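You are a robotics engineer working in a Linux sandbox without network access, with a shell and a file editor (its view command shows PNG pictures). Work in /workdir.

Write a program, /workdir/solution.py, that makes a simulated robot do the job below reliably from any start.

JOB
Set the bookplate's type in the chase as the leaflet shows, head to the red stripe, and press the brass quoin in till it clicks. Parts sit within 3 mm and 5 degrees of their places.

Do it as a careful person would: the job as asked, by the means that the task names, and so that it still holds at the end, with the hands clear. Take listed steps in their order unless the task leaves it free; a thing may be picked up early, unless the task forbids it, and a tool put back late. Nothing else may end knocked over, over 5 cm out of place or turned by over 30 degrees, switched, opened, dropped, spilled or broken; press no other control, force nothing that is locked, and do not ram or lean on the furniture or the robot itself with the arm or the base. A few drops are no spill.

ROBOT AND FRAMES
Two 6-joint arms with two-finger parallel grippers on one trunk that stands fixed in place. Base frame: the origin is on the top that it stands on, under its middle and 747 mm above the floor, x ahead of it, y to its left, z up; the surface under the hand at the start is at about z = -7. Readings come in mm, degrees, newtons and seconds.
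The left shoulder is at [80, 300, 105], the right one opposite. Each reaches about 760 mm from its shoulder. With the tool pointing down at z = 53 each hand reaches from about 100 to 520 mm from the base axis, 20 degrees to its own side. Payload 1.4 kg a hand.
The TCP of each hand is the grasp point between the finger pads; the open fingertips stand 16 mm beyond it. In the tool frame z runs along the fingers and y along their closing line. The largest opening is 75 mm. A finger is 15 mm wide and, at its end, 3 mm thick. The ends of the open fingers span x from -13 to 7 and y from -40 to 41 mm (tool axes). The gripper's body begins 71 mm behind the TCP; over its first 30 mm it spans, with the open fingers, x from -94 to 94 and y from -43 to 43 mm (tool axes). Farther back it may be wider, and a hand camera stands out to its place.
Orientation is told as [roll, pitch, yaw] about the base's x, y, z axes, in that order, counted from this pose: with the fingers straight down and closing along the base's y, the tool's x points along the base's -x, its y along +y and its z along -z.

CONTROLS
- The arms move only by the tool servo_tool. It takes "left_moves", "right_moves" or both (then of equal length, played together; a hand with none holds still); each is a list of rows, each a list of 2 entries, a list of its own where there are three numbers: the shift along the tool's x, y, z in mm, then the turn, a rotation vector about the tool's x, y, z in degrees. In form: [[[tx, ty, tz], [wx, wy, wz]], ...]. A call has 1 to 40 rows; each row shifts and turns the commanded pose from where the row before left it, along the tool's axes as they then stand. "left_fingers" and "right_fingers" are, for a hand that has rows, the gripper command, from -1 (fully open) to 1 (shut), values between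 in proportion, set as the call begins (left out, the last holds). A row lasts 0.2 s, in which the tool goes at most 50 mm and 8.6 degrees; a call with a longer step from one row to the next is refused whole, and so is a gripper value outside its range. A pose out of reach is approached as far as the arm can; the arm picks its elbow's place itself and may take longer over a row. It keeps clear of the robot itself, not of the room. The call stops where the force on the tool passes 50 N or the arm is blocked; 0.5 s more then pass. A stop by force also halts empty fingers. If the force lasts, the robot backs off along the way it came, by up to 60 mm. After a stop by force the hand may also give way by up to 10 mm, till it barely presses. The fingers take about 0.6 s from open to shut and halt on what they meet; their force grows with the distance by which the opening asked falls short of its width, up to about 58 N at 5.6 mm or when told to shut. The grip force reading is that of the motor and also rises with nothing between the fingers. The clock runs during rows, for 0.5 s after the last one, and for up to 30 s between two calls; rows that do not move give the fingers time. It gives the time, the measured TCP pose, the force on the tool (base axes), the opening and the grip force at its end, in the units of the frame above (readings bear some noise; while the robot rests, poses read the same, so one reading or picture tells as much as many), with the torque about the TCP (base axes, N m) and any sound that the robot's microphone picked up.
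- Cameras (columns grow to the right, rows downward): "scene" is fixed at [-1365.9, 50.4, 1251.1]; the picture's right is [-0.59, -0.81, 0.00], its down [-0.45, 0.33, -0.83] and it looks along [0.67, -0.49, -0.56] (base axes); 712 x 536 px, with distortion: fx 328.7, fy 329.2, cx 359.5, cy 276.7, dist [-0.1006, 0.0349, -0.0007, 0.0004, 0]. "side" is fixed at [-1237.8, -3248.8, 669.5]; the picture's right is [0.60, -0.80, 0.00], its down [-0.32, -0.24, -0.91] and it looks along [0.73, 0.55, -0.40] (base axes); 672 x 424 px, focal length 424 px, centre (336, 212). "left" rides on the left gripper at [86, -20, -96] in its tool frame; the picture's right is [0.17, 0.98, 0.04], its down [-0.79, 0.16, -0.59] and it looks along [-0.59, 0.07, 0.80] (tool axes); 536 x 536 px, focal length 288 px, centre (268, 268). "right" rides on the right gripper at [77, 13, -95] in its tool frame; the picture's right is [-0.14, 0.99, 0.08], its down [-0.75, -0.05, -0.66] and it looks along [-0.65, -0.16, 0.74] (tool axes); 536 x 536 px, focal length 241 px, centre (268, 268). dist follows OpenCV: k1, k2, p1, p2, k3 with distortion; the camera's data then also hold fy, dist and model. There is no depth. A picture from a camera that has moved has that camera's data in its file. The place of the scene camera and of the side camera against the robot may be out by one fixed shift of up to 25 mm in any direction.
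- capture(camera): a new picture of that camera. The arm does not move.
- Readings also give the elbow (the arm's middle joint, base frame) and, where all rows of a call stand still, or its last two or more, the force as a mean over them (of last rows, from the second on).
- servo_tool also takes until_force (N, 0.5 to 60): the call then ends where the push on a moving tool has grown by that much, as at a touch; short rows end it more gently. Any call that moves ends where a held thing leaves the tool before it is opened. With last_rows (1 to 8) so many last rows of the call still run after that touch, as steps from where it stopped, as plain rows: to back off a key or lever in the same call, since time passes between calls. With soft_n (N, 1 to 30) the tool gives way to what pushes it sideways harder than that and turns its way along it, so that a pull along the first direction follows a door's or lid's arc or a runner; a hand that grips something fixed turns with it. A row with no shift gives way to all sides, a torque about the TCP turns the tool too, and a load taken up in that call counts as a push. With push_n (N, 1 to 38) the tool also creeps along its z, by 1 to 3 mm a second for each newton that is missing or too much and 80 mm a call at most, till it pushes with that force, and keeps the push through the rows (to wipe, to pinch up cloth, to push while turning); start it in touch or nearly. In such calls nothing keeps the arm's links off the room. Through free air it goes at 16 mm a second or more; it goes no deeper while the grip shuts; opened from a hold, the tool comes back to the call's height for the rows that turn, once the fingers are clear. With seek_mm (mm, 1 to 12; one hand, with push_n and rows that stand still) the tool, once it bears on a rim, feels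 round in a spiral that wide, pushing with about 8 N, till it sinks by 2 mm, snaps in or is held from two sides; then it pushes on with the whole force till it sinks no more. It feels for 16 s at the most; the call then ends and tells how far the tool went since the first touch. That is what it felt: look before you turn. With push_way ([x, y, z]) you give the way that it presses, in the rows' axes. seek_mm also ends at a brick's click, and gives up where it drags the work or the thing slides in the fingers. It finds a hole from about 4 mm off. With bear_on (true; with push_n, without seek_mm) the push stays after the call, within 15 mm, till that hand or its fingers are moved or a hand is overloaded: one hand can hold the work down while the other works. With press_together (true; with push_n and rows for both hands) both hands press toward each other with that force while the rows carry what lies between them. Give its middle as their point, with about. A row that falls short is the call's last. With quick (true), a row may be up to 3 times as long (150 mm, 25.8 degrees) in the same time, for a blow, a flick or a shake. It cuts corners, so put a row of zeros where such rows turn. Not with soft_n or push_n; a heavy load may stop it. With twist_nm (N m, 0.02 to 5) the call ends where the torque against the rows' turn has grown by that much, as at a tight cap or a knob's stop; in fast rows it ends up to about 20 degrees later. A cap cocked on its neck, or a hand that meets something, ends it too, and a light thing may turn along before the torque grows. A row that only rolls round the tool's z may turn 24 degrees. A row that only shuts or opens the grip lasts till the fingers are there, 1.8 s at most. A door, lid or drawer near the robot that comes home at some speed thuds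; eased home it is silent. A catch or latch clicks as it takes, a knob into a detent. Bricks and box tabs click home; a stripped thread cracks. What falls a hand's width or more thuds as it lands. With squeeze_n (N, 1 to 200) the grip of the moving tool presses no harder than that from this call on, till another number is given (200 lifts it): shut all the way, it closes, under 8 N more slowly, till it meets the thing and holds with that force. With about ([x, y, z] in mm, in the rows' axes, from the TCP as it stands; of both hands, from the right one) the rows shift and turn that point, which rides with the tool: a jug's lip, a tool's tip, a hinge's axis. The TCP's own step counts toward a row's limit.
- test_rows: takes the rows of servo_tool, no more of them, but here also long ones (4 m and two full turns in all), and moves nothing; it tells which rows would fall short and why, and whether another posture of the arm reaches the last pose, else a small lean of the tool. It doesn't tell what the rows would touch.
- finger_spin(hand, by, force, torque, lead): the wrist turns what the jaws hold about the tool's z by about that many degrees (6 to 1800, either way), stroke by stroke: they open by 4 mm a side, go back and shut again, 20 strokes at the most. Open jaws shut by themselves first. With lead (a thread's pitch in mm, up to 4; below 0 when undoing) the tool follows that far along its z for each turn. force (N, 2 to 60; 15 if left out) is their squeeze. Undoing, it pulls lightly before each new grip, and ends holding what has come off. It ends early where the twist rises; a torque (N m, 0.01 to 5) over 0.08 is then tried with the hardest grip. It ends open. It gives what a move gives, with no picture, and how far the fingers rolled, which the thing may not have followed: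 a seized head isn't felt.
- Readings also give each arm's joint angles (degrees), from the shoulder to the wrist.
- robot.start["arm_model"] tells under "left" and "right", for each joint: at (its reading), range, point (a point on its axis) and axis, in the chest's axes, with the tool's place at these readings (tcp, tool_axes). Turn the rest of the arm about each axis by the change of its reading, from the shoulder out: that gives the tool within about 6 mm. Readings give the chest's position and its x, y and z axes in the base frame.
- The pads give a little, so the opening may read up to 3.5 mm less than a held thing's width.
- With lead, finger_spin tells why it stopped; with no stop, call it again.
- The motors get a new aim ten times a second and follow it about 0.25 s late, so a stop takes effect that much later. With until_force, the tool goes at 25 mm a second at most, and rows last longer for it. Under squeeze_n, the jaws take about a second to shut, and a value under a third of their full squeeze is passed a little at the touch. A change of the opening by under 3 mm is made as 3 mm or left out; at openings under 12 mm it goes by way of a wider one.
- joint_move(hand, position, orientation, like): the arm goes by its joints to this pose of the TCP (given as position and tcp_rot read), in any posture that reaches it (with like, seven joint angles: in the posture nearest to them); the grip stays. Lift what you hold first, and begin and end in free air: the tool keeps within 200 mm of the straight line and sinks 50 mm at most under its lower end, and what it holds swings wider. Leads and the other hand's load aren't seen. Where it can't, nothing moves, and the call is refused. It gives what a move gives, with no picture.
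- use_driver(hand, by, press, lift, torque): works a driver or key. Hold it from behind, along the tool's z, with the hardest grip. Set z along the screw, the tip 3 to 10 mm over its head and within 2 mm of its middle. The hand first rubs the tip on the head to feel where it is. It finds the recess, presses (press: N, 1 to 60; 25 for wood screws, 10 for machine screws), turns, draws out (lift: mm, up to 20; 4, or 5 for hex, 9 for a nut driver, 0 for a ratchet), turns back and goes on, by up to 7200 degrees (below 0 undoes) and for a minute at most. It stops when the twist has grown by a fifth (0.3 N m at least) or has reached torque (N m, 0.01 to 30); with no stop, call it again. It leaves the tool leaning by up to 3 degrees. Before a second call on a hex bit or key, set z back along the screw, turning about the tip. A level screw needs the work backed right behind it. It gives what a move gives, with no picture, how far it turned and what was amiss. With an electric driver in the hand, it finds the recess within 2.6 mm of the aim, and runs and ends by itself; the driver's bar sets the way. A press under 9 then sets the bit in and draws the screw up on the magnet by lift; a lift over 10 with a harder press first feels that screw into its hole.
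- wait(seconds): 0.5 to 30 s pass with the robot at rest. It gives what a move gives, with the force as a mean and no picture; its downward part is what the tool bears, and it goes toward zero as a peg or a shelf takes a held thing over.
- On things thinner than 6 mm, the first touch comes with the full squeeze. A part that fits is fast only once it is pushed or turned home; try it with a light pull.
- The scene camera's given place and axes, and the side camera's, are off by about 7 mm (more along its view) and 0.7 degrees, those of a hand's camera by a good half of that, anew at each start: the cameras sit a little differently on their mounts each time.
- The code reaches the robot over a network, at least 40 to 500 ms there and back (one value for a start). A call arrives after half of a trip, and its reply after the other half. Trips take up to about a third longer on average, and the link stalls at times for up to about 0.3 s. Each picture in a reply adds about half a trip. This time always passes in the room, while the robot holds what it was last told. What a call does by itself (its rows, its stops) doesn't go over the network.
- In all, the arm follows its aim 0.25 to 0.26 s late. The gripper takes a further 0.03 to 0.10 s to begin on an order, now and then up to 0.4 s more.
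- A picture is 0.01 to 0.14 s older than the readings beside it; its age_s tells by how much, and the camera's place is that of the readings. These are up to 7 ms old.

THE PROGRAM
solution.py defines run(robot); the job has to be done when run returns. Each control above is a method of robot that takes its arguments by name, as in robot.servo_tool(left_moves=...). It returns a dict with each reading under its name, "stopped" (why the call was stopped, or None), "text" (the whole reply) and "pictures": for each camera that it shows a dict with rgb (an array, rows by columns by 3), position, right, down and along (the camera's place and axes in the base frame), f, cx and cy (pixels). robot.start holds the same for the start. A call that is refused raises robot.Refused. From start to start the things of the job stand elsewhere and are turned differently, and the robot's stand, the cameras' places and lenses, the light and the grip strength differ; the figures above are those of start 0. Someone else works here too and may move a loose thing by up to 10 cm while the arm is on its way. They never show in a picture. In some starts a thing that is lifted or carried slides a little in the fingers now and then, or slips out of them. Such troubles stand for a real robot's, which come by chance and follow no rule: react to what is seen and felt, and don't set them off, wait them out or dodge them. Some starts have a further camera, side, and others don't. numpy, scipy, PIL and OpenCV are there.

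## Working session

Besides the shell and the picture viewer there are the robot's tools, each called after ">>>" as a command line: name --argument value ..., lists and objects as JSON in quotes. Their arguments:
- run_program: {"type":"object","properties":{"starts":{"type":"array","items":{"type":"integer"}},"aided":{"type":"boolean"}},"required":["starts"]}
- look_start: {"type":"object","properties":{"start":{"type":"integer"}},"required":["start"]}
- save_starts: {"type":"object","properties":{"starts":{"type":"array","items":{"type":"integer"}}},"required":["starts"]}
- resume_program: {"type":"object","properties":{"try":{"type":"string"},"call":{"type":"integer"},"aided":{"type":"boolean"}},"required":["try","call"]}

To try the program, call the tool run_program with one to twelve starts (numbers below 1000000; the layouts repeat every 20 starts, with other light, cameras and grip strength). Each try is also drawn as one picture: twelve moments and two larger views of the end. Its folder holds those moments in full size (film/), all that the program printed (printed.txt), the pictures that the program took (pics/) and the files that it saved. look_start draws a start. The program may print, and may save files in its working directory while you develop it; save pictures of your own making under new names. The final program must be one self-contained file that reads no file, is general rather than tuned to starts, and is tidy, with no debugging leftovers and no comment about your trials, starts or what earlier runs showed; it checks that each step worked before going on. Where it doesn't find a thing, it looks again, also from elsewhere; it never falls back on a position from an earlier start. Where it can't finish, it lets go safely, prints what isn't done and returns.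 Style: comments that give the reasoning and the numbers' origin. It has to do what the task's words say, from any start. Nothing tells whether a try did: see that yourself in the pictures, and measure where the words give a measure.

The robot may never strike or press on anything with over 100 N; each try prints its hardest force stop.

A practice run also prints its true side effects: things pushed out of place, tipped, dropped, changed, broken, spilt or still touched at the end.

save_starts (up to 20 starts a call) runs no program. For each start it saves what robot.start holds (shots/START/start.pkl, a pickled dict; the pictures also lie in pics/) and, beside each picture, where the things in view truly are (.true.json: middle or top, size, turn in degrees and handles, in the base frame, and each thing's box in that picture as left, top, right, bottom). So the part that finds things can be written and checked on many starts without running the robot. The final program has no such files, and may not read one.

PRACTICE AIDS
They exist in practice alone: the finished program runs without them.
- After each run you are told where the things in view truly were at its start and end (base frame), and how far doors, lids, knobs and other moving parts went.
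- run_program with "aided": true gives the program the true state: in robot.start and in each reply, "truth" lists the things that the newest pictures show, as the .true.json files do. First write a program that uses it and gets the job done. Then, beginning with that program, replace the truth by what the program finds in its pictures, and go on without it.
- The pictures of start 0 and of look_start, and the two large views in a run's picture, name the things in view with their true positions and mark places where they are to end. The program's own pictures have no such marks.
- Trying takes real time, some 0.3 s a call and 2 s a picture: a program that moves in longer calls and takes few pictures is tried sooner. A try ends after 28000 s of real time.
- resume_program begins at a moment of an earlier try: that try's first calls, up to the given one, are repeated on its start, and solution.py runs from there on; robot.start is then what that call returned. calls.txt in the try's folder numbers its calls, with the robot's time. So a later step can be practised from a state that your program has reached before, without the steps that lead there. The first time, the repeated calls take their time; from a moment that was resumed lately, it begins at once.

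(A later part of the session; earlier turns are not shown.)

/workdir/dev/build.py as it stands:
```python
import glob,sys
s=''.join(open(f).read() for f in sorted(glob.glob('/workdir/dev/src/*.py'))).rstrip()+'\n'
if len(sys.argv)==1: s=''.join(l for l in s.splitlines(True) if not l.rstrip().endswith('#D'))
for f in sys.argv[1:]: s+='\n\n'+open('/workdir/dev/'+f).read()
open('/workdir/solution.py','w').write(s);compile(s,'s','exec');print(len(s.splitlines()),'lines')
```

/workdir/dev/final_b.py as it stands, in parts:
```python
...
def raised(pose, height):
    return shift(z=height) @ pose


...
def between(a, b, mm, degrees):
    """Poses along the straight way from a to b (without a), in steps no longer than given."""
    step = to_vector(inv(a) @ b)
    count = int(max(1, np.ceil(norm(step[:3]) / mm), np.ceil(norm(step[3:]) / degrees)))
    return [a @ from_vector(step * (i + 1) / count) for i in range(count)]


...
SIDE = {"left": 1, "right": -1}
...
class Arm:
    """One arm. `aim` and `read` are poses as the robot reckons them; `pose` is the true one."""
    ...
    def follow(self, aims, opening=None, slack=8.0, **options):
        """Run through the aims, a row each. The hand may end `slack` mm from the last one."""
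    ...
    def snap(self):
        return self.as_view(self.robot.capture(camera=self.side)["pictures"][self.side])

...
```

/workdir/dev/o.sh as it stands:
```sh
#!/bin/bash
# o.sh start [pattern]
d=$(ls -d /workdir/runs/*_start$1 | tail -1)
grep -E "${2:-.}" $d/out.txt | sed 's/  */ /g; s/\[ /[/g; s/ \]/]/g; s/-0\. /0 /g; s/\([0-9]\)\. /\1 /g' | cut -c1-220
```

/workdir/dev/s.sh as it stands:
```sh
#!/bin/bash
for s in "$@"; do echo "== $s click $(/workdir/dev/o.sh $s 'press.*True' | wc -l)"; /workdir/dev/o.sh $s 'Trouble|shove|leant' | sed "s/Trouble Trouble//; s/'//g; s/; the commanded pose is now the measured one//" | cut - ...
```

>>> run_program --starts '[3001,3000,3008,217]'

```text
start 3001: the program ran to its end; ended at 910 s after 561 calls; force stops 0; side effects: none; picture: runs/032_start3001/film.png
truly, at the start (base frame, mm): type chase middle [168.0, -9.0, 2.0], turned -88.0 degrees; star block middle [444.0, -257.0, 1.0], turned -143.0 degrees; letter e block middle [304.0, 237.0, 1.0], turned -42.0 degrees; letter x block middle [234.0, 421.0, 1.0], turned -132.0 degrees; star block middle [23.0, 455.0, 1.0], turned -97.0 degrees; letter l block middle [355.0, 524.0, 1.0], turned 161.0 degrees; letter b block middle [340.0, 376.0, 1.0], turned -21.0 degrees; letter r block middle [369.0, 104.0, 1.0], turned -114.0 degrees; letter s block middle [395.0, -222.0, 1.0], turned -27.0 degrees; wooden reglet middle [309.0, 101.0, 0.0], turned 95.0 degrees; metal furniture bar middle [270.0, -197.0, 0.0], turned -83.0 degrees; spring quoin middle [381.0, -138.0, -2.0], turned 153.0 degrees; letter p block middle [382.0, 273.0, 7.0], turned -109.0 degrees; marble bookend middle [477.0, -435.0, 58.0], turned -49.0 degrees; bookplate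 leaflet middle [535.0, 175.0, 127.0], turned -90.0 degrees; glue bottle middle [503.0, -156.0, 78.0], turned 106.0 degrees
truly, at the end (base frame, mm): type chase middle [168.0, -9.0, 2.0], turned -88.0 degrees; star block middle [203.0, 34.0, 12.0], turned -88.0 degrees; letter e block middle [204.0, -20.0, 12.0], turned -88.0 degrees; letter x block middle [204.0, 4.0, 12.0], turned -88.0 degrees; star block middle [205.0, -49.0, 12.0], turned 92.0 degrees; letter l block middle [165.0, -57.0, 12.0], turned -88.0 degrees; letter i block middle [163.0, 24.0, 12.0], turned 92.0 degrees; letter b block middle [164.0, -21.0, 12.0], turned -88.0 degrees; letter r block middle [163.0, 4.0, 12.0], turned -88.0 degrees; letter i block middle [164.0, -40.0, 12.0], turned 92.0 degrees; letter s block middle [162.0, 40.0, 12.0], turned -88.0 degrees; wooden reglet middle [184.0, -8.0, 10.0], turned 92.0 degrees; metal furniture bar middle [140.0, -10.0, 10.0], turned 92.0 degrees; spring quoin middle [123.0, -10.0, 17.0], turned 91.0 degrees; linen cloth middle [259.0, -368.0, 11.0], its own corners [[230.0, -359.0, -9.0], [159.0, -439.0, 7.0], [370.0, -414.0, -9.0], [287.0, -305.0, -9.0]], 25% lying open; letter p block middle [382.0, 273.0, 7.0], turned -109.0 degrees
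Looking again, because the quoin is not where it was.

start 3000: the program ran to its end; ended at 834 s after 483 calls; force stops 0; side effects: none; picture: runs/032_start3000/film.png
truly, at the start (base frame, mm): type chase middle [335.0, -98.0, 4.0], turned -75.0 degrees; star block middle [151.0, -6.0, 4.0], turned -70.0 degrees; letter e block middle [199.0, 121.0, 4.0], turned 127.0 degrees; letter i block middle [399.0, 266.0, 4.0], turned -26.0 degrees; letter b block middle [121.0, 164.0, 4.0], turned 69.0 degrees; letter r block middle [296.0, 286.0, 4.0], turned -86.0 degrees; letter i block middle [509.0, -332.0, 4.0], turned -60.0 degrees; letter s block middle [139.0, -81.0, 4.0], turned -153.0 degrees; wooden reglet middle [380.0, -218.0, 3.0], turned -159.0 degrees; metal furniture bar middle [521.0, -210.0, 3.0], turned -74.0 degrees; spring quoin middle [454.0, -38.0, 1.0], turned 106.0 degrees; letter f block middle [334.0, 217.0, 9.0], turned -77.0 degrees; letter p block middle [329.0, 160.0, 4.0], turned -103.0 degrees; linen cloth middle [414.0, -525.0, 14.0], its own corners [[384.0, -521.0, -6.0], [329.0, -613.0, 9.0], [532.0, -549.0, -6.0], [430.0, -457.0, -6.0]], 25% lying open; bookplate leaflet middle [582.0, 69.0, 116.0], turned -77.0 degrees; sample book leaflet middle [493.0, 230.0, -239.0], turned -51.0 degrees
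truly, at the end (base frame, mm): type chase middle [335.0, -98.0, 4.0], turned -75.0 degrees; star block middle [381.0, -128.0, 14.0], turned 105.0 degrees; letter l block middle [344.0, -145.0, 14.0], turned -75.0 degrees; letter i block middle [339.0, -129.0, 14.0], turned 105.0 degrees; letter s block middle [318.0, -52.0, 14.0], turned -75.0 degrees; wooden reglet middle [350.0, -93.0, 13.0], turned -75.0 degrees; metal furniture bar middle [308.0, -105.0, 13.0], turned -75.0 degrees; spring quoin middle [293.0, -110.0, 19.0], turned -75.0 degrees; letter p block middle [329.0, 160.0, 4.0], turned -103.0 degrees; linen cloth middle [414.0, -525.0, 14.0], its own corners [[384.0, -521.0, -6.0], [329.0, -613.0, 9.0], [532.0, -549.0, -6.0], [430.0, -457.0, -6.0]], 25% lying open
Looking again, because the B is not where it was.
Looking again, because the right arm fell short: stopped in row 6 (right hand): the held thing left the tool; the commanded pose is now the measured one.

start 3008: the program ran to its end; ended at 1014 s after 522 calls; force stops 0; side effects: none; picture: runs/032_start3008/film.png
truly, at the start (base frame, mm): type chase middle [355.0, -144.0, 7.0], turned 1.0 degrees; star block middle [251.0, -3.0, 6.0], turned 172.0 degrees; letter e block middle [122.0, 233.0, 6.0], turned -164.0 degrees; letter x block middle [147.0, 168.0, 6.0], turned -144.0 degrees; star block middle [362.0, -386.0, 6.0], turned -71.0 degrees; letter l block middle [124.0, -193.0, 6.0], turned 124.0 degrees; letter i block middle [353.0, 255.0, 6.0], turned 92.0 degrees; letter b block middle [418.0, 181.0, 6.0], turned 120.0 degrees; letter r block middle [218.0, 125.0, 6.0], turned 112.0 degrees; letter i block middle [402.0, 33.0, 6.0], turned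 21.0 degrees; letter s block middle [94.0, -5.0, 6.0], turned -3.0 degrees; wooden reglet middle [229.0, -394.0, 5.0], turned 3.0 degrees; metal furniture bar middle [178.0, -45.0, 5.0], turned -57.0 degrees; spring quoin middle [425.0, -311.0, 3.0], turned -71.0 degrees; letter f block middle [325.0, 158.0, 7.0], turned -109.0 degrees; letter p block middle [445.0, 130.0, 7.0], turned -148.0 degrees
truly, at the end (base frame, mm): type chase middle [355.0, -144.0, 7.0], turned 1.0 degrees; star block middle [312.0, -109.0, 17.0], turned -179.0 degrees; letter e block middle [367.0, -107.0, 17.0], turned 1.0 degrees; letter x block middle [343.0, -108.0, 17.0], turned 1.0 degrees; star block middle [396.0, -107.0, 17.0], turned 1.0 degrees; letter l block middle [404.0, -147.0, 17.0], turned 1.0 degrees; letter i block middle [322.0, -149.0, 17.0], turned -179.0 degrees; letter b block middle [368.0, -148.0, 17.0], turned 1.0 degrees; letter r block middle [342.0, -149.0, 17.0], turned 1.0 degrees; letter i block middle [387.0, -148.0, 17.0], turned 1.0 degrees; letter s block middle [305.0, -150.0, 17.0], turned 1.0 degrees; wooden reglet middle [355.0, -128.0, 15.0], turned 1.0 degrees; metal furniture bar middle [356.0, -173.0, 15.0], turned -179.0 degrees; spring quoin middle [357.0, -189.0, 22.0], turned -179.0 degrees; linen cloth middle [316.0, -533.0, 16.0], its own corners [[287.0, -524.0, -4.0], [217.0, -606.0, 12.0], [428.0, -577.0, -4.0], [343.0, -469.0, -4.0]], 25% lying open; letter f block middle [325.0, 158.0, 7.0], turned -109.0 degrees
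Looking again, because the star is not where it was.
Looking again, because the right arm fell short: None.

start 217: the program ran to its end; ended at 1002 s after 549 calls; force stops 0; side effects: none; picture: runs/032_start217/film.png
truly, at the start (base frame, mm): type chase middle [381.0, 0.0, 12.0], turned -105.0 degrees; star block middle [430.0, 318.0, 12.0], turned 92.0 degrees; letter x block middle [433.0, 238.0, 12.0], turned -36.0 degrees; star block middle [222.0, -227.0, 12.0], turned 64.0 degrees; letter i block middle [301.0, 357.0, 12.0], turned 92.0 degrees; letter b block middle [567.0, 375.0, 12.0], turned 169.0 degrees; letter r block middle [519.0, -311.0, 12.0], turned -136.0 degrees; letter i block middle [483.0, -372.0, 12.0], turned -10.0 degrees; letter s block middle [464.0, 188.0, 12.0], turned -16.0 degrees; wooden reglet middle [383.0, -166.0, 10.0], turned 9.0 degrees; metal furniture bar middle [273.0, -324.0, 10.0], turned 152.0 degrees; spring quoin middle [394.0, -272.0, 8.0], turned 88.0 degrees; letter f block middle [325.0, 291.0, 16.0], turned -65.0 degrees; letter p block middle [379.0, 180.0, 11.0], turned -150.0 degrees; marble bookend middle [398.0, 509.0, 67.0], turned 157.0 degrees; linen cloth middle [322.0, -481.0, 21.0], its own corners [[293.0, -471.0, 0.0], [222.0, -551.0, 16.0], [433.0, -527.0, 0.0], [351.0, -417.0, 0.0]], 25% lying open
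truly, at the end (base frame, mm): type chase middle [381.0, 0.0, 12.0], turned -105.0 degrees; star block middle [409.0, -56.0, 24.0], turned -105.0 degrees; letter e block middle [417.0, -24.0, 24.0], turned -105.0 degrees; letter x block middle [425.0, 2.0, 24.0], turned -105.0 degrees; star block middle [434.0, 36.0, 24.0], turned 75.0 degrees; letter l block middle [362.0, -51.0, 24.0], turned -105.0 degrees; letter i block middle [368.0, -32.0, 24.0], turned -105.0 degrees; letter b block middle [373.0, -12.0, 24.0], turned -105.0 degrees; letter r block middle [381.0, 16.0, 24.0], turned -105.0 degrees; letter i block middle [387.0, 38.0, 24.0], turned 75.0 degrees; letter s block middle [392.0, 56.0, 24.0], turned -105.0 degrees; wooden reglet middle [399.0, -4.0, 22.0], turned 75.0 degrees; metal furniture bar middle [350.0, 10.0, 22.0], turned -106.0 degrees; spring quoin middle [333.0, 14.0, 30.0], turned -106.0 degrees; linen cloth middle [322.0, -481.0, 21.0], its own corners [[293.0, -471.0, 0.0], [222.0, -551.0, 16.0], [433.0, -527.0, 0.0], [351.0, -417.0, 0.0]], 25% lying open; marble bookend middle [398.0, 509.0, 67.0], turned 157.0 degrees
Looking again, because the chase is not where it was.
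Looking again, because the B is not where it was.
```

```bash
cd /workdir && bash dev/s.sh 3001 3000 3008 217; bash dev/o.sh 3001 | head -150
```

```text
== 3001 click 1
484 783 (the quoin is not where it was) [advance, bring_on, see_loose]
== 3000 click 1
243 416 (the B is not where it was) [advance, bring_on, see_loose]
347 603 (the right arm fell short: stopped in row 6 (right hand): the held thing left the tool) [advance, bring_on, take, move, follow]
== 3008 click 1
 37 104 (the star is not where it was) [advance, bring_on, see_loose]
209 437 (the right arm fell short: None) [advance, bring_on, take, steer, move, follow]
== 217 click 1
231 428 (the chase is not where it was) [advance, set_in, check, see_chase]
307 572 (the B is not where it was) [advance, bring_on, see_loose]
 34 56 leaflet 0.86 1.0 [430.68 173.34] -89.87
 34 56 stock 0.93 quoin:0.80[0 1 -0.] missing [] lumps 8
 34 56 plan star right 1.67 take 0.39 [170 -170.] 0 0 16.0
 35 87 route 14.67 4.78
 37 90 see star True [0.1 0.3 0 0 0 -0.1] 0.86
 43 96 took star 0.73 [0.6 -0.1 -0.2 -0.3 -0.5 0.2] -1.07
 44 98 put 0.13 (np.int64(0), np.int64(0))
 51 110 plan star right 0.14 take 0.05 goal 0 0 16.0
 53 114 see star True [0.3 0.3 0 0 0 -0.1] 0.93
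 58 120 took star 0.74 [-0.3 0 -0.1 -0.7 -0.2 0.2] -1.1
 61 124 at [4.9 -7.6 34.3 0.3 -0.7 -0.5] lag [-0.2 0.9 0.4]
 63 126 at [3.4 -7.5 27.8 0.1 -0.7 -0.] lag [-0.2 -0.4 -0.7]
 67 130 at [-0.3 -7.7 0.2 0.5 -0.2 -0.2] lag [-1.7 -0.1 -2.6]
 71 135 forme star -0.4 -7.9 -0 (0.8)
 71 135 plan X left 1.19 take 0.04 [230 150.] 0 0 16.0
 71 135 route 23.45 3.89
 74 145 see X True [0.2 0.2 0 0 0 0.2] 0.85
 74 145 lead X 18.8
 79 150 took X 0.69 [0 0.3 -0.4 -0.1 0.1 -0.] -1.0
 80 152 put 0.04 (np.int64(0), np.int64(0))
 87 164 plan X left 0.11 take 0.04 goal 0 0 16.0
 89 168 see X True [0.6 1.5 0 0 0 0.2] 0.85
 89 168 lead X 36.3
 95 174 took X 0.74 [-0.2 -0.7 -0.8 0.7 -0.1 0.] -0.8
 98 179 at [0.7 -5.5 35.6 0.5 1 0.2] lag [0.7 -1 -0.2]
100 181 at [3.1 -7.4 25.5 -0.1 0.2 -0.3] lag [0.2 -0.9 1.4]
104 186 at [-0.2 -6.5 -0.1 0.4 -0.6 -0.2] lag [-2.4 -0.7 -2.3]
108 190 forme star -0.7 -7.3 -0 (0.7) X -0.4 -6.3 0 (0.6)
108 190 plan E left 0.54 take 0.24 goal 0 0 16.0
110 194 see E True [0 -0.2 0 0 0 -0.5] 0.78
115 199 took E 0.72 [0.8 -0.8 -0.4 0.3 -0.2 0.] -0.8
118 205 at [3.8 -6.3 36.4 0.8 1 -0.4] lag [-0.7 -1 0.1]
120 206 at [3.1 -6.5 26.4 0.7 0.1 0.3] lag [-0.4 -0.7 0.5]
124 211 at [0.1 -7.7 0 0.6 -1.2 -0.1] lag [-2 0.3 -2.6]
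128 216 forme star -0.7 -7.2 0 (0.7) X -0.4 -8.9 -0 (0.6) E -0.3 -9.6 -0 (0.7)
128 216 plan star left 3.39 take 2.17 [230 150.] 4 0 16.0
128 216 route 14.13 0.99
130 226 route 16.03 2.81
132 230 plan star left 2.27 take 1.05 [230 150.] 0 0 16.0
134 236 see star True [0 0.1 0 0 0 -179.9] 0.88
141 242 took star 0.75 [0.3 -1.6 -1 -0.1 -0.1 0.3] -1.07
142 244 put 0.05 (np.int64(0), np.int64(0))
149 259 plan star left 0.17 take 0.06 goal 0 0 16.0
151 263 see star True [-0.8 -0.1 0 0 0 0.2] 0.88
156 268 took star 0.81 [-0.4 -0.1 -0.4 0.4 -0.4 0.1] -0.8
159 273 at [2.7 -6.5 39 0.6 0.5 -0.1] lag [0.8 -0.4 -0.2]
161 275 at [2 -7.1 27.1 0.8 0.3 0.2] lag [1 -0.1 -0.2]
165 280 at [-0.6 -6 0 0.9 -0.3 0.3] lag [-1.8 -1 -2.4]
169 285 forme star -0.7 -7.0 0 (0.6) X -0.5 -8.7 0 (0.7) E -0.5 -9.5 -0 (0.6) star -0.6 -6.3 0 (0.8)
169 285 plan reglet right 0.43 take 0.33 goal 0 0 16.0
170 290 route 19.43 4.16
172 296 see reglet True [-0.3 -0.3 0 0 0 -0.1] 0.83
181 304 took reglet 0.95 [-0.6 -0.8 -1.7 -0.3 -0.8 0.3] -0.97
184 309 at [3.6 -16 37.2 1.1 -0.4 0.2] lag [0.1 -0.5 -0.5]
186 311 at [0.2 -13.8 26.7 0 -0.3 0.] lag [0 -0.4 0.2]
194 320 at [2.4 -7 19.3 -0.5 -3.8 0.5] lag [0.9 -1.2 1.4]
198 325 at [-1.1 -6 6.3 -0.1 -0.8 0.1] lag [-0.7 -0.5 1.]
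202 329 at [-1 -6.6 0.1 -0.1 -0.7 0.1] lag [-0.5 -0.5 -2.3]
206 334 forme star -1.0 -0.4 1 (0.8) X -0.6 -0.3 0 (0.8) E -0.3 -0.3 1 (0.7) star -0.3 -0.3 -0 (0.7) reglet -0.7 -9.5 1 (1.0)
206 334 push reglet right 5 0.05
213 342 pushed [0.1 2.2 -0.3] [-0.06 1 0.4]
217 347 forme star -0.7 -0.3 -0 (0.8) X -0.5 -0.3 -0 (0.6) E -0.2 -0.3 0 (0.6) star -0.1 -0.2 0 (0.7) reglet -0.7 -0.3 0 (0.8)
217 347 plan S right 1.65 take 0.47 [290 -100.] 0 0 16.0
219 354 see S True [0.2 -0.1 0 0 0 0.1] 0.8
219 354 lead S 2.2
225 379 lead S 13.7
225 379 plan S right 2.02 take 0.85 [290 -100.] 0 0 16.0
227 386 see S True [0 0 0 0 0 -0.1] 0.78
227 386 lead S 27.1
232 392 took S 0.7 [-0.1 0 0.4 0.3 0.9 -0.1] -0.8
233 394 put 0.05 (np.int64(0), np.int64(0))
240 405 plan S right 0.12 take 0.04 goal 0 0 16.0
242 412 see S True [3.2 -3 0 0 0 -0.] 0.84
242 412 lead S 32.4
249 419 took S 0.74 [-0.4 0.7 -0.6 -0.1 0.1 -0.] -0.8
252 424 at [4.6 -8.4 37 0.3 0.1 0.] lag [-0.9 0.4 -0.3]
254 425 at [3.5 -8.1 27.1 0.3 0.1 0.] lag [-0.3 -0.4 -0.4]
258 430 at [-0.4 -7.3 0.2 0 -0.7 -0.] lag [-1.5 -1.2 -2.7]
262 435 forme S -0.6 -7.6 0 (0.8)
262 435 plan I left 0.13 take 0.07 goal 0 0 16.0
262 435 route 23.34 3.94
265 444 see I True [0.3 -0.2 0 0 0 -1.4] 0.83
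270 449 took I 0.67 [0.5 0.1 -0.2 0.2 0.1 0.3] -0.8
273 456 at [3.8 -6.4 38.4 0.4 0.4 0.6] lag [-0.5 -0.6 -0.7]
275 458 at [4.3 -7.7 27.2 0.4 0.3 0.1] lag [-0.7 -0.8 -0.5]
279 462 at [-0.4 -7 -0.1 0.8 -0.8 0.1] lag [-2.2 -0.3 -2.7]
283 467 forme S -0.4 -6.1 1 (0.8) I -0.4 -8.0 -0 (0.7)
283 467 plan R left 1.44 take 1.38 goal 0 0 16.0
285 472 see R True [0.2 -0.2 0 0 0 -0.4] 0.83
290 477 took R 0.72 [0.2 -0.8 -0.7 0.2 -0.1 -0.3] -1.1
293 482 at [3.7 -8.5 36.4 0.3 0.4 -0.] lag [-0.2 0.3 0.4]
295 484 at [3.1 -7.8 25.7 0.2 0.5 0.1] lag [0 0.8 1.4]
299 489 at [-0.3 -8 -0.3 0.4 -0.9 0.2] lag [-1.5 0.3 -2.4]
303 494 forme S -0.6 -5.7 0 (0.8) I -0.5 -7.4 -0 (0.5) R -0.3 -8.2 -0 (0.7)
303 494 plan B left 0.5 take 0.19 goal 0 0 16.0
305 499 see B True [0.1 -0.2 0 0 0 -0.9] 0.81
310 504 took B 0.67 [0.8 0 0.1 -0.1 0.2 0.1] -1.1
313 512 at [2.5 -7.6 37 0.7 0.6 -0.2] lag [0.5 -0.4 -0.1]
315 513 at [2.8 -7.4 26.9 0.7 0.6 -0.1] lag [0.7 0.3 -0.2]
319 518 at [-0.2 -8.4 -0.1 0.9 -1 0.1] lag [-1.6 1 -2.9]
323 523 forme S -0.7 -5.5 0 (0.8) I -0.7 -7.2 -0 (0.6) R -0.6 -7.9 0 (0.7) B -0.5 -8.6 0 (0.7)
323 523 plan I left 3.23 take 1.3 [80 490.] 0 0 16.0
325 528 see I True [0.2 0.2 0 0 0 -179.5] 0.84
333 535 took I 0.72 [-0.2 -0.9 -0.4 -0.3 0.8 -0.1] -1.1
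334 537 put 0.62 (np.int64(0), np.int64(0))
341 549 plan I left 0.18 take 0.07 goal 0 0 16.0
343 557 see I True [-0.2 0.5 0 0 0 -0.2] 0.71
348 562 took I 0.66 [0.3 -1.4 -0.9 -0.2 -0.6 0.3] -1.1
351 573 at [3.5 -7.1 35.9 0.6 0.5 0.5] lag [0 -0.5 1.1]
353 574 at [4.3 -7 26.5 0.6 0.4 0.2] lag [-0.7 -0.6 0.5]
357 579 at [-0.5 -8 -0.1 0.7 -0.5 0.2] lag [-1.3 0.2 -2.8]
361 584 forme S -1.0 -5.3 -0 (0.7) I -1.0 -7.0 -0 (0.7) R -0.9 -7.7 -0 (0.8) B -0.8 -8.1 -0 (0.7) I -0.7 -8.2 -1 (0.7)
361 584 plan L left 1.29 take 0.07 [230 160.] 0 0 16.0
363 591 see L True [0.1 0.4 0 0 0 0.1] 0.85
369 597 took L 0.67 [0.5 0 -0.5 -0.3 0 0.1] -0.8
370 599 put 0.04 (np.int64(0), np.int64(0))
377 612 plan L left 0.18 take 0.07 goal 0 0 16.0
379 619 see L True [-1.5 1.3 0 0 0 0.5] 0.83
385 626 took L 0.62 [0.9 -0.6 -1.1 -0.3 -0.4 -0.] -0.8
388 630 at [3.1 -7 35.6 0 0.1 -0.5] lag [0.1 -0.5 1.5]
390 632 at [4.8 -7.2 27.7 0 -0.1 -0.1] lag [-1.5 -0.5 -0.5]
394 637 at [-0.7 -7 0.3 0.3 -0.2 0.3] lag [-0.9 -0.7 -3.3]
398 642 forme S -1.0 -5.3 -0 (0.0) I -1.2 -6.8 -0 (0.7) R -1.1 -7.5 -0 (0.8) B -1.0 -7.8 -0 (0.7) I -0.8 -7.5 -0 (0.6) L -0.6 -7.7 0 (0.7)
398 642 plan bar right 2.55 take 0.33 [270 -170.] 0 0 16.0
399 648 route 19.68 3.45
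401 653 see bar True [0.2 0 0 0 0 0.] 0.7
409 660 took bar 0.88 [0.2 0.2 0.1 0.1 0.3 0.] -1.0
410 662 put 0.16 (np.int64(0), np.int64(0))
417 673 plan bar right 0.97 take 0.04 goal 0 0 16.0
419 680 see bar True [-1.8 -1.6 0 0 0 0.1] 0.8
427 688 took bar 0.92 [-0.2 0 -1.1 -0.3 0.2 0.] -1.0
430 695 at [2.4 -15.7 36.1 0.7 -0.2 0.1] lag [1.2 -0.2 -0.2]
432 696 at [-0.9 -11 25.2 0.8 0 -0.3] lag [1 -0.7 1.2]
439 705 at [2.7 -4.1 18.9 9.7 -4 0.6] lag [0.5 0 1.7]
443 710 at [-0.6 -3.1 7.6 10.3 -0.4 0.1] lag [-1.8 -0.4 1.1]
447 715 at [-0.6 -4.6 -0.1 0.7 0 -0.2] lag [-0.1 -1.7 -2.1]
451 720 forme S -0.7 -0.5 -0 (0.7) I -0.7 -0.5 1 (0.5) R -0.6 -0.5 -0 (0.7) B -0.5 -0.6 0 (0.7) I -0.4 -0.5 0 (0.6) L -0.4 -0.6 -0 (0.7) bar -0.8 -5.3 0 (0.9)
451 720 push bar right 25 0.54
458 728 pushed [0.1 3.2 -0.4] [-0.39 -0.72 0.68]
462 732 forme S -0.6 -0.4 -1 (0.6) I -0.6 -0.5 -1 (0.5) R -0.6 -0.4 0 (0.6) B -0.5 -0.4 -0 (0.6) I -0.4 -0.4 0 (0.6) L -0.3 -0.4 -0 (0.7) bar -0.6 -0.4 0 (0.9)
462 732 plan quoin left 5.25 take 0.38 [393.77 462.05] 0 0 16.0
462 732 route 19.95 4.12
465 748 see quoin True [0.1 0 -0.2 0 -0.1 -0.] 0.62
474 757 took quoin 0.7 [0.6 0.2 0.5 0.3 0 0.1] -0.8
475 759 put 0.22 (np.int64(0), np.int64(0))
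482 774 plan quoin left 3.57 take 0.43 [80 490.] 0 0 16.0
484 783 see quoin True [10.7 0 11.1 0 -177.8 -0.] 0.24
484 783 Trouble Trouble('the quoin is not where it was') ['advance', 'bring_on', 'see_loose']
491 799 gone []
491 799 forme star 0.0 0.0 0 (0.0) X 0.0 0.0 0 (0.0) E -0.0 0.0 0 (0.0) star -0.0 -0.0 0 (0.0) reglet 0.0 -0.0 0 (0.0) S -0.6 -0.4 -1 (0.0) I -0.6 -0.5 -1 (0.0) R -0.6 -0.4 0 (0.0) B -0.5 -0.4 -0 (0.0) I -0.4 -0.4 0 (0.0
```

```bash
cd /workdir && cat > dev/sheet2.py <<'EOF'
import sys,glob,cv2,numpy as np,json
d=sys.argv[1];a,b,size,cols=map(int,sys.argv[2:6])
P=sorted(glob.glob(f'/workdir/runs/{d}/pics/*.png'),key=lambda p:int(p.split('/')[-1].split('_')[0]))
P=[p for p in P if a<=int(p.split('/')[-1].split('_')[0])<=b]
T=[]
for p in P:
    t=cv2.resize(cv2.imread(p)[::-1,::-1],(size,size),interpolation=cv2.INTER_AREA)
    cv2.putText(t,p.split('/')[-1][:5],(3,14),0,0.5,(0,0,255),2);T.append(t)
while len(T)%cols:T.append(0*T[0])
cv2.imwrite('/workdir/dev/pics/last.png',np.vstack([np.hstack(T[i:i+cols]) for i in range(0,len(T),cols)]));print(len(P))
EOF
ls runs/031_start3001/pics/*.png | wc -l; python3 dev/sheet2.py 031_start3001 70 230 200 9
```

```text
247
51
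```

View /workdir/dev/pics/last.png

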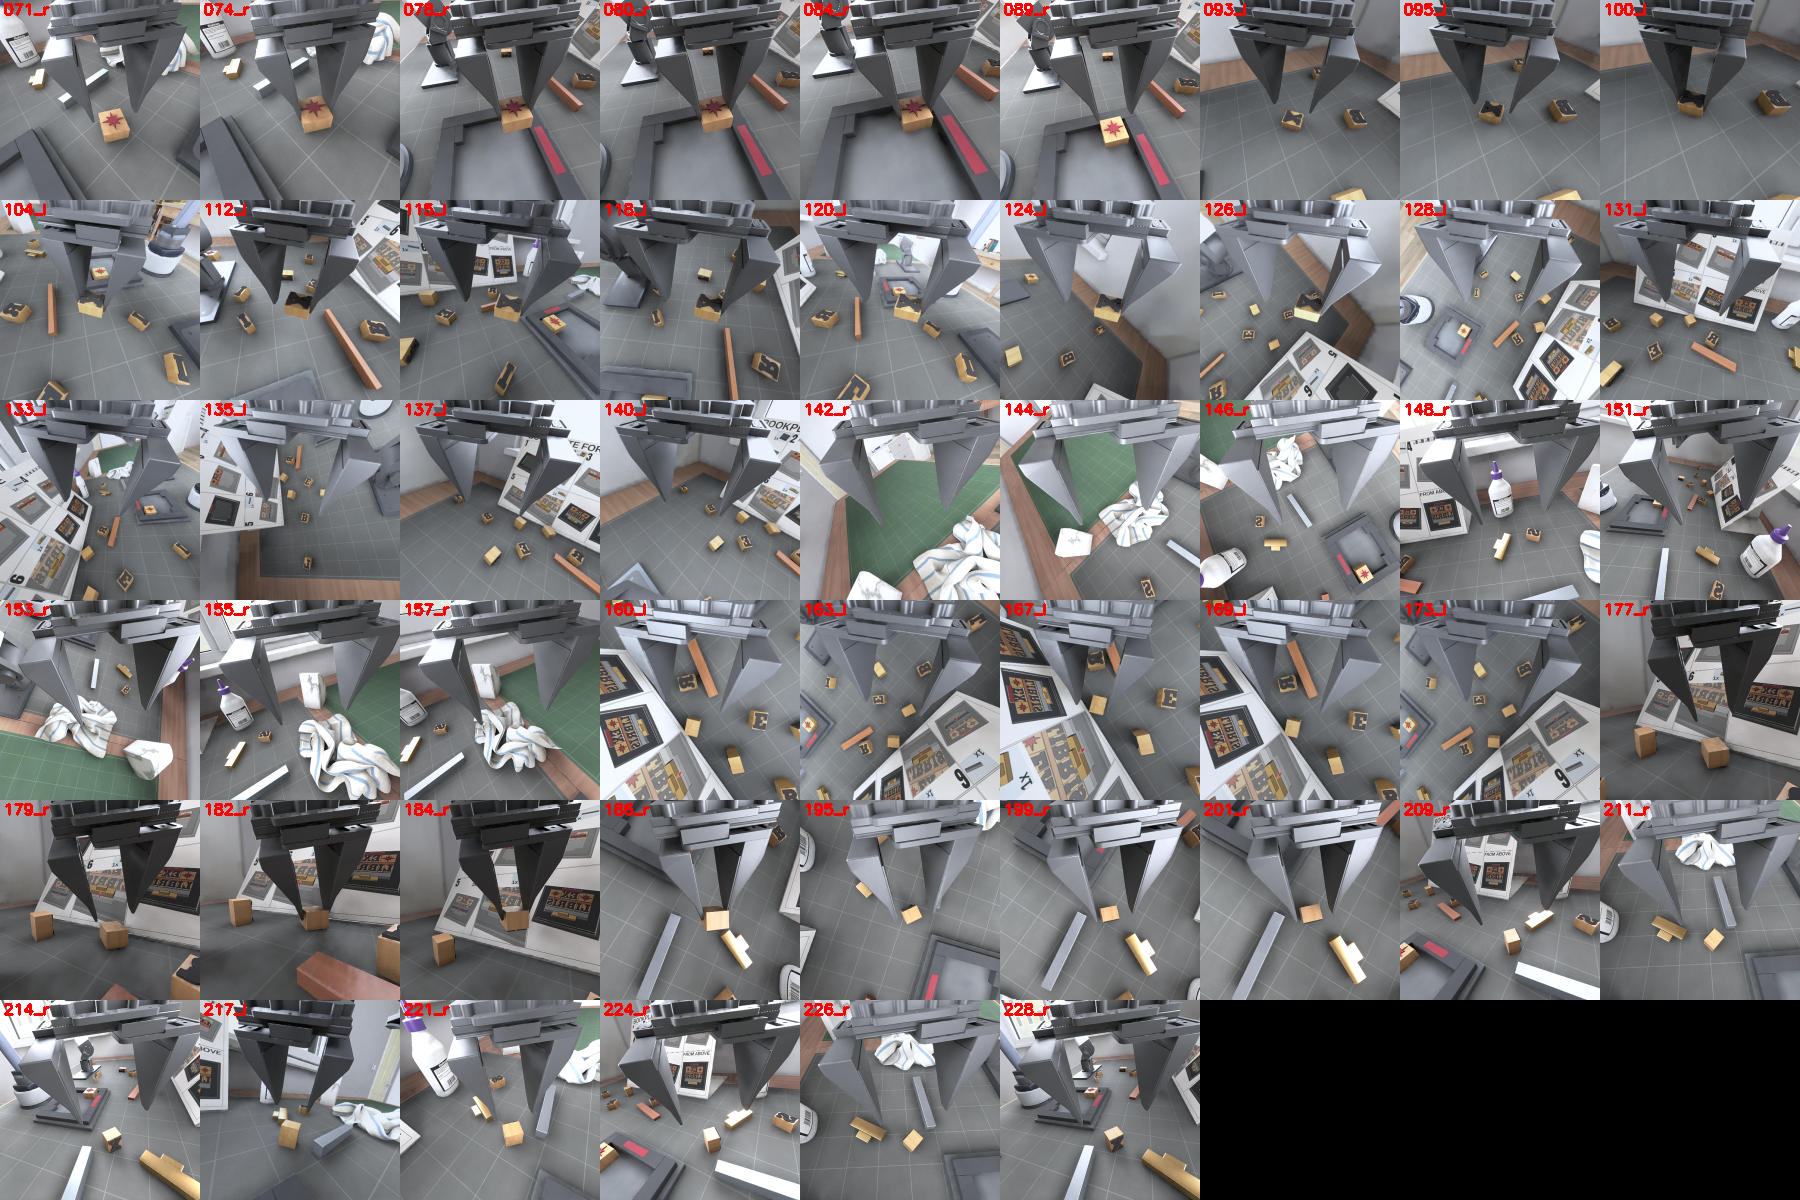

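```bash
cd /workdir && python3 - <<'EOF'
import cv2,glob,numpy as np
T=[]
for n in (95,100,104,112,115,118,120,124):
    p=glob.glob(f'runs/031_start3001/pics/{n:03d}_*.png')[0]
    im=cv2.imread(p)[::-1,::-1]
    t=cv2.resize(im[200:360,180:380],None,fx=2.4,fy=2.4,interpolation=cv2.INTER_CUBIC);cv2.putText(t,str(n),(3,14),0,0.5,(0,0,255),2);T.append(t)
cv2.imwrite('dev/pics/last.png',np.vstack([np.hstack(T[:4]),np.hstack(T[4:])]))
EOF
bash dev/o.sh 142 | sed -n 20,50p
```

```text
 82 170 at [5.1 -10.8 36.2 -0.7 -0.1 0.2] lag [-0.3 -0.3 -1.]
 84 172 at [3.3 -9.3 28.8 -0.8 -0.2 0.2] lag [0.7 0.2 -0.9]
 88 178 at [-0.8 -9.7 0 0.1 -0.4 -0.2] lag [-1.9 1 -2.5]
 92 183 forme star -0.8 -10.1 -0 (0.8) X -0.6 -9.5 0 (0.7)
 92 183 plan E right 0.64 take 0.31 goal 0 0 16.0
 95 194 see E True [-0.4 -0.1 0 0 0 0.1] 0.71
103 202 took E 0.66 [-0.5 -0.3 -0.2 0.1 -0.6 0.4] -0.94
106 209 at [3.8 -7.6 41.3 0.1 -0.3 0.5] lag [-0.1 0.4 -1.7]
108 211 at [2.9 -8.6 30 0.4 -0.3 0.2] lag [0.1 0.6 -1.7]
112 216 at [-0.7 -8.1 -0.2 -0.1 -1.3 0.2] lag [-2.1 0.3 -2.6]
116 222 forme star -0.8 -10.1 -0 (0.3) X -0.6 -9.5 0 (0.2) E -0.7 -8.1 0 (0.2)
116 222 Trouble Trouble('the E does not stand as it was set') ['advance', 'set_in', 'see_forme']
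123 240 gone []
123 240 forme star -0.6 -10.0 0 (0.8) X -0.2 -8.5 1 (0.8) E -0.7 -8.1 0 (0.3)
123 240 stock 0.98 quoin:0.75[0 1 -0.] E:0.53[0 -1 -0.] missing [] lumps 2
123 240 plan E left 4.43 take 0.58 [130 90.] 0 0 16.0
126 273 see E True [7.6 0 -7.6 0 11.2 -0.] 0.05
126 273 Trouble Trouble('the E is not where it was') ['advance', 'bring_on', 'see_loose']
133 289 gone []
133 289 forme star -0.6 -10.2 -0 (0.8) X -0.4 -8.7 1 (0.6)
133 289 stock 0.98 quoin:0.75[0 1 -0.] missing ['E'] lumps 3
166 363 gone []
166 363 forme star -0.5 -10.0 0 (0.8) X -0.2 -8.4 1 (0.8)
166 363 stock 0.98 quoin:0.75[0 1 -0.] missing [] lumps 2
166 363 shove E inf 10.66
166 363 plan E right 13.22 take 10.66 [150 -90.] 4 -12 16.0
166 363 shove E inf 10.66
166 363 plan E right 13.22 take 10.66 [150 -90.] 4 -12 16.0
167 368 route 32.76 6.66
169 370 see E True [-0.3 0.1 0 0 0 -0.7] 0.8
178 380 took E 0.78 [-0.1 -0.1 -0.1 0.2 -0.3 0.4] 1.76
```

View /workdir/dev/pics/last.png

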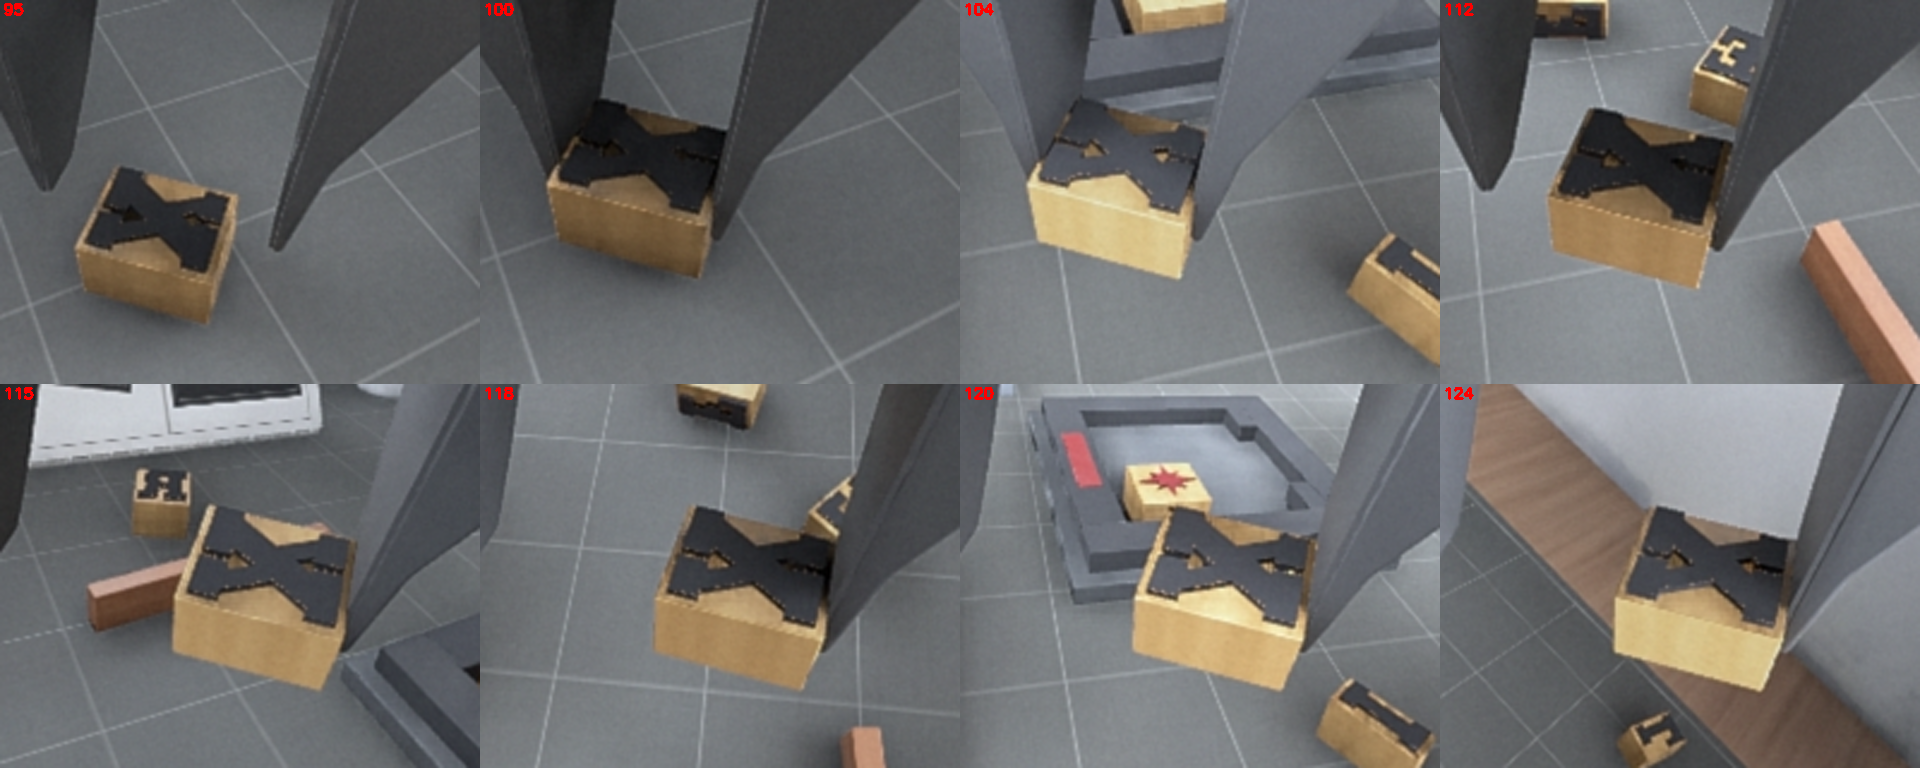

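```bash
cd /workdir && python3 - <<'EOF'
import glob
d='runs/031_start3001'
P=sorted(glob.glob(d+'/pics/*.png'),key=lambda p:int(p.split('/')[-1].split('_')[0]))
P=[p.split('/')[-1] for p in P if not p.split('/')[-1].startswith('000')]
C=[l.split() for l in open(d+'/calls.txt')]
caps=[c for c in C if c[-1]=='capture']
print(len(P),len(caps))
for p,c in list(zip(P,caps))[24:42]: print(p,c)
EOF
sed -n 78,100p runs/031_start3001/calls.txt; sed -n 110,128p runs/029_start142/calls.txt
```

```text
243 243
080_right.png ['64', '130.1', 's', 'capture']
084_right.png ['68', '134.9', 's', 'capture']
089_right.png ['72', '139.9', 's', 'capture']
093_left.png ['75', '148.2', 's', 'capture']
095_left.png ['77', '150.1', 's', 'capture']
100_left.png ['81', '154.3', 's', 'capture']
104_left.png ['84', '162.9', 's', 'capture']
112_left.png ['91', '177.8', 's', 'capture']
115_left.png ['94', '183.2', 's', 'capture']
118_left.png ['96', '188.2', 's', 'capture']
120_left.png ['98', '195.4', 's', 'capture']
124_left.png ['101', '222.0', 's', 'capture']
126_left.png ['103', '223.9', 's', 'capture']
128_left.png ['105', '226.2', 's', 'capture']
131_left.png ['107', '230.9', 's', 'capture']
133_left.png ['109', '235.1', 's', 'capture']
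135_left.png ['111', '237.4', 's', 'capture']
137_left.png ['113', '242.3', 's', 'capture']
78 151.9 s servo_tool
79 152.7 s servo_tool
80 154.2 s servo_tool
81 154.3 s capture
82 156.2 s servo_tool
83 162.9 s servo_tool
84 162.9 s capture
85 164.7 s servo_tool
86 166.1 s servo_tool
87 167.6 s servo_tool
88 169.4 s servo_tool
89 170.8 s servo_tool
90 177.7 s servo_tool
91 177.8 s capture
92 179.1 s servo_tool
93 183.1 s servo_tool
94 183.2 s capture
95 188.1 s servo_tool
96 188.2 s capture
97 195.3 s servo_tool
98 195.4 s capture
99 218.3 s servo_tool
100 221.9 s servo_tool
110 215.2 s servo_tool
111 216.5 s servo_tool
112 216.7 s capture
113 218.7 s servo_tool
114 220.6 s servo_tool
115 222.1 s servo_tool
116 222.3 s capture
117 223.7 s servo_tool
118 226.6 s servo_tool
119 226.8 s capture
120 232.2 s servo_tool
121 232.4 s capture
122 239.5 s servo_tool
123 239.7 s capture
124 269.1 s servo_tool
125 273.2 s servo_tool
126 273.4 s capture
127 274.9 s servo_tool
128 277.3 s servo_tool
```

```bash
cd /workdir && cat > dev/probe1.py <<'EOF'
def run(robot):
    side=min(SIDE,key=lambda s:robot.start[s+'_position'][2])
    robot.start.setdefault('pictures',{})
    robot.start['pictures'][side]=robot.capture(camera=side)['pictures'][side]
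    arm=Arm(robot,side)
    def dz(z,step):
        g=raised(arm.aim,z);arm.follow(between(arm.aim,g,step,3)+[g],slack=30);print(z,(arm.aim-arm.read)[:3,3].round(1),arm.opening);arm.snap()
    dz(-46,6);dz(46,4)
    dz(-50,6);dz(50,4)
    dz(-54,6);dz(54,4)
EOF
python3 dev/build.py dbg.py probe1.py
```

```text
2479 lines
```

>>> resume_program --try "031_start3001" --call 89

```text
start 3001: the program ran to its end; ended at 189 s after 13 calls; force stops 0; side effects: none; picture: runs/033_start3001/film.png
truly, at the start (base frame, mm): type chase middle [168.0, -9.0, 2.0], turned -88.0 degrees; star block middle [444.0, -257.0, 1.0], turned -143.0 degrees; letter e block middle [304.0, 237.0, 1.0], turned -42.0 degrees; letter x block middle [234.0, 421.0, 1.0], turned -132.0 degrees; star block middle [23.0, 455.0, 1.0], turned -97.0 degrees; letter l block middle [355.0, 524.0, 1.0], turned 161.0 degrees; letter b block middle [340.0, 376.0, 1.0], turned -21.0 degrees; letter r block middle [369.0, 104.0, 1.0], turned -114.0 degrees; letter s block middle [395.0, -222.0, 1.0], turned -27.0 degrees; wooden reglet middle [309.0, 101.0, 0.0], turned 95.0 degrees; metal furniture bar middle [270.0, -197.0, 0.0], turned -83.0 degrees; spring quoin middle [381.0, -138.0, -2.0], turned 153.0 degrees; letter p block middle [382.0, 273.0, 7.0], turned -109.0 degrees; marble bookend middle [477.0, -435.0, 58.0], turned -49.0 degrees; bookplate leaflet middle [535.0, 175.0, 127.0], turned -90.0 degrees; glue bottle middle [503.0, -156.0, 78.0], turned 106.0 degrees
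truly, at the end (base frame, mm): type chase middle [168.0, -9.0, 2.0], turned -88.0 degrees; star block middle [195.0, 33.0, 12.0], turned 92.0 degrees; letter e block middle [304.0, 237.0, 1.0], turned -42.0 degrees; letter x block middle [235.0, 154.0, 1.0], turned 60.0 degrees; star block middle [23.0, 455.0, 1.0], turned -97.0 degrees; letter l block middle [355.0, 524.0, 1.0], turned 161.0 degrees; letter i block middle [158.0, 169.0, 1.0], turned -150.0 degrees; letter b block middle [340.0, 376.0, 1.0], turned -21.0 degrees; letter r block middle [369.0, 104.0, 1.0], turned -114.0 degrees; letter i block middle [143.0, 244.0, 1.0], turned -27.0 degrees; letter s block middle [395.0, -222.0, 1.0], turned -27.0 degrees; wooden reglet middle [309.0, 101.0, 0.0], turned 95.0 degrees; metal furniture bar middle [270.0, -197.0, 0.0], turned -83.0 degrees; spring quoin middle [381.0, -138.0, -2.0], turned 153.0 degrees; linen cloth middle [259.0, -368.0, 11.0], its own corners [[230.0, -359.0, -9.0], [159.0, -439.0, 7.0], [370.0, -414.0, -9.0], [287.0, -305.0, -9.0]], 25% lying open; bookplate leaflet middle [535.0, 175.0, 127.0], turned -90.0 degrees
-46 [-0.4  0.3 -4.6] 41.9
46 [-1.4 -0.3 -0.9] 41.9
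-50 [-0.2 -0.4 -2.4] 41.9
50 [-2.4  0.5  0.2] 41.9
-54 [-2.  -0.8 -5.4] 41.9
54 [-3.4 -0.6 -0.9] 41.9
```

>>> resume_program --try "029_start142" --call 115

```text
start 142: the program ran to its end; ended at 243 s after 13 calls; force stops 0; side effects: none; picture: runs/034_start142/film.png
truly, at the start (base frame, mm): type chase middle [357.0, -32.0, 10.0], turned 167.0 degrees; star block middle [367.0, 95.0, 10.0], turned 162.0 degrees; letter e block middle [445.0, -280.0, 10.0], turned -85.0 degrees; letter x block middle [333.0, 321.0, 10.0], turned -74.0 degrees; star block middle [246.0, -159.0, 10.0], turned -38.0 degrees; letter l block middle [525.0, 222.0, 10.0], turned 178.0 degrees; letter i block middle [234.0, 73.0, 10.0], turned 155.0 degrees; letter b block middle [285.0, 189.0, 10.0], turned 78.0 degrees; letter r block middle [481.0, -328.0, 10.0], turned 8.0 degrees; letter s block middle [531.0, 322.0, 10.0], turned 65.0 degrees; wooden reglet middle [144.0, -223.0, 8.0], turned 143.0 degrees; metal furniture bar middle [299.0, -248.0, 8.0], turned -103.0 degrees; spring quoin middle [407.0, -201.0, 6.0], turned -51.0 degrees; letter f block middle [447.0, 259.0, 15.0], turned -102.0 degrees; letter p block middle [397.0, 192.0, 11.0], turned -45.0 degrees; linen cloth middle [224.0, -435.0, 19.0], its own corners [[198.0, -420.0, -1.0], [110.0, -482.0, 15.0], [322.0, -505.0, -1.0], [266.0, -380.0, -1.0]], 25% lying open
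truly, at the end (base frame, mm): type chase middle [357.0, -32.0, 10.0], turned 167.0 degrees; star block middle [367.0, 95.0, 10.0], turned 162.0 degrees; letter e block middle [337.0, -60.0, 21.0], turned 169.0 degrees; letter x block middle [362.0, -64.0, 21.0], turned 167.0 degrees; star block middle [394.0, -69.0, 21.0], turned -13.0 degrees; letter l block middle [525.0, 222.0, 10.0], turned 178.0 degrees; letter i block middle [234.0, 73.0, 10.0], turned 155.0 degrees; letter b block middle [285.0, 189.0, 10.0], turned 78.0 degrees; letter r block middle [481.0, -328.0, 10.0], turned 8.0 degrees; letter i block middle [229.0, 222.0, 10.0], turned -18.0 degrees; letter s block middle [531.0, 322.0, 10.0], turned 65.0 degrees; wooden reglet middle [144.0, -223.0, 8.0], turned 143.0 degrees; metal furniture bar middle [299.0, -248.0, 8.0], turned -103.0 degrees; spring quoin middle [407.0, -201.0, 6.0], turned -51.0 degrees; letter p block middle [397.0, 192.0, 11.0], turned -45.0 degrees; bookplate leaflet middle [639.0, 22.0, 136.0], turned -104.0 degrees
-46 [-0.1  0.4 -1.5] 38.6
46 [-1.4  0.2  0.3] 38.6
-50 [ 0.2  0.8 -1. ] 38.6
50 [-1.6  0.3  0.6] 38.6
-54 [-0.4  0.  -1.7] 38.5
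54 [-0.8  0.5  0. ] 38.6
```

```bash
cd /workdir && python3 - <<'EOF'
import cv2,glob,numpy as np
R=[]
for d in ('033_start3001','034_start142'):
    P=sorted(glob.glob(f'runs/{d}/pics/*.png'),key=lambda p:int(p.split('/')[-1].split('_')[0]))[-7:]
    T=[]
    for p in P:
        t=np.ascontiguousarray(cv2.imread(p)[::-1,::-1][160:420,140:400]);cv2.putText(t,p.split('/')[-1][:5],(3,14),0,0.5,(0,0,255),2);T.append(t)
    R.append(np.hstack(T))
cv2.imwrite('dev/pics/last.png',np.vstack(R))
EOF
```

```text
(no output)
```

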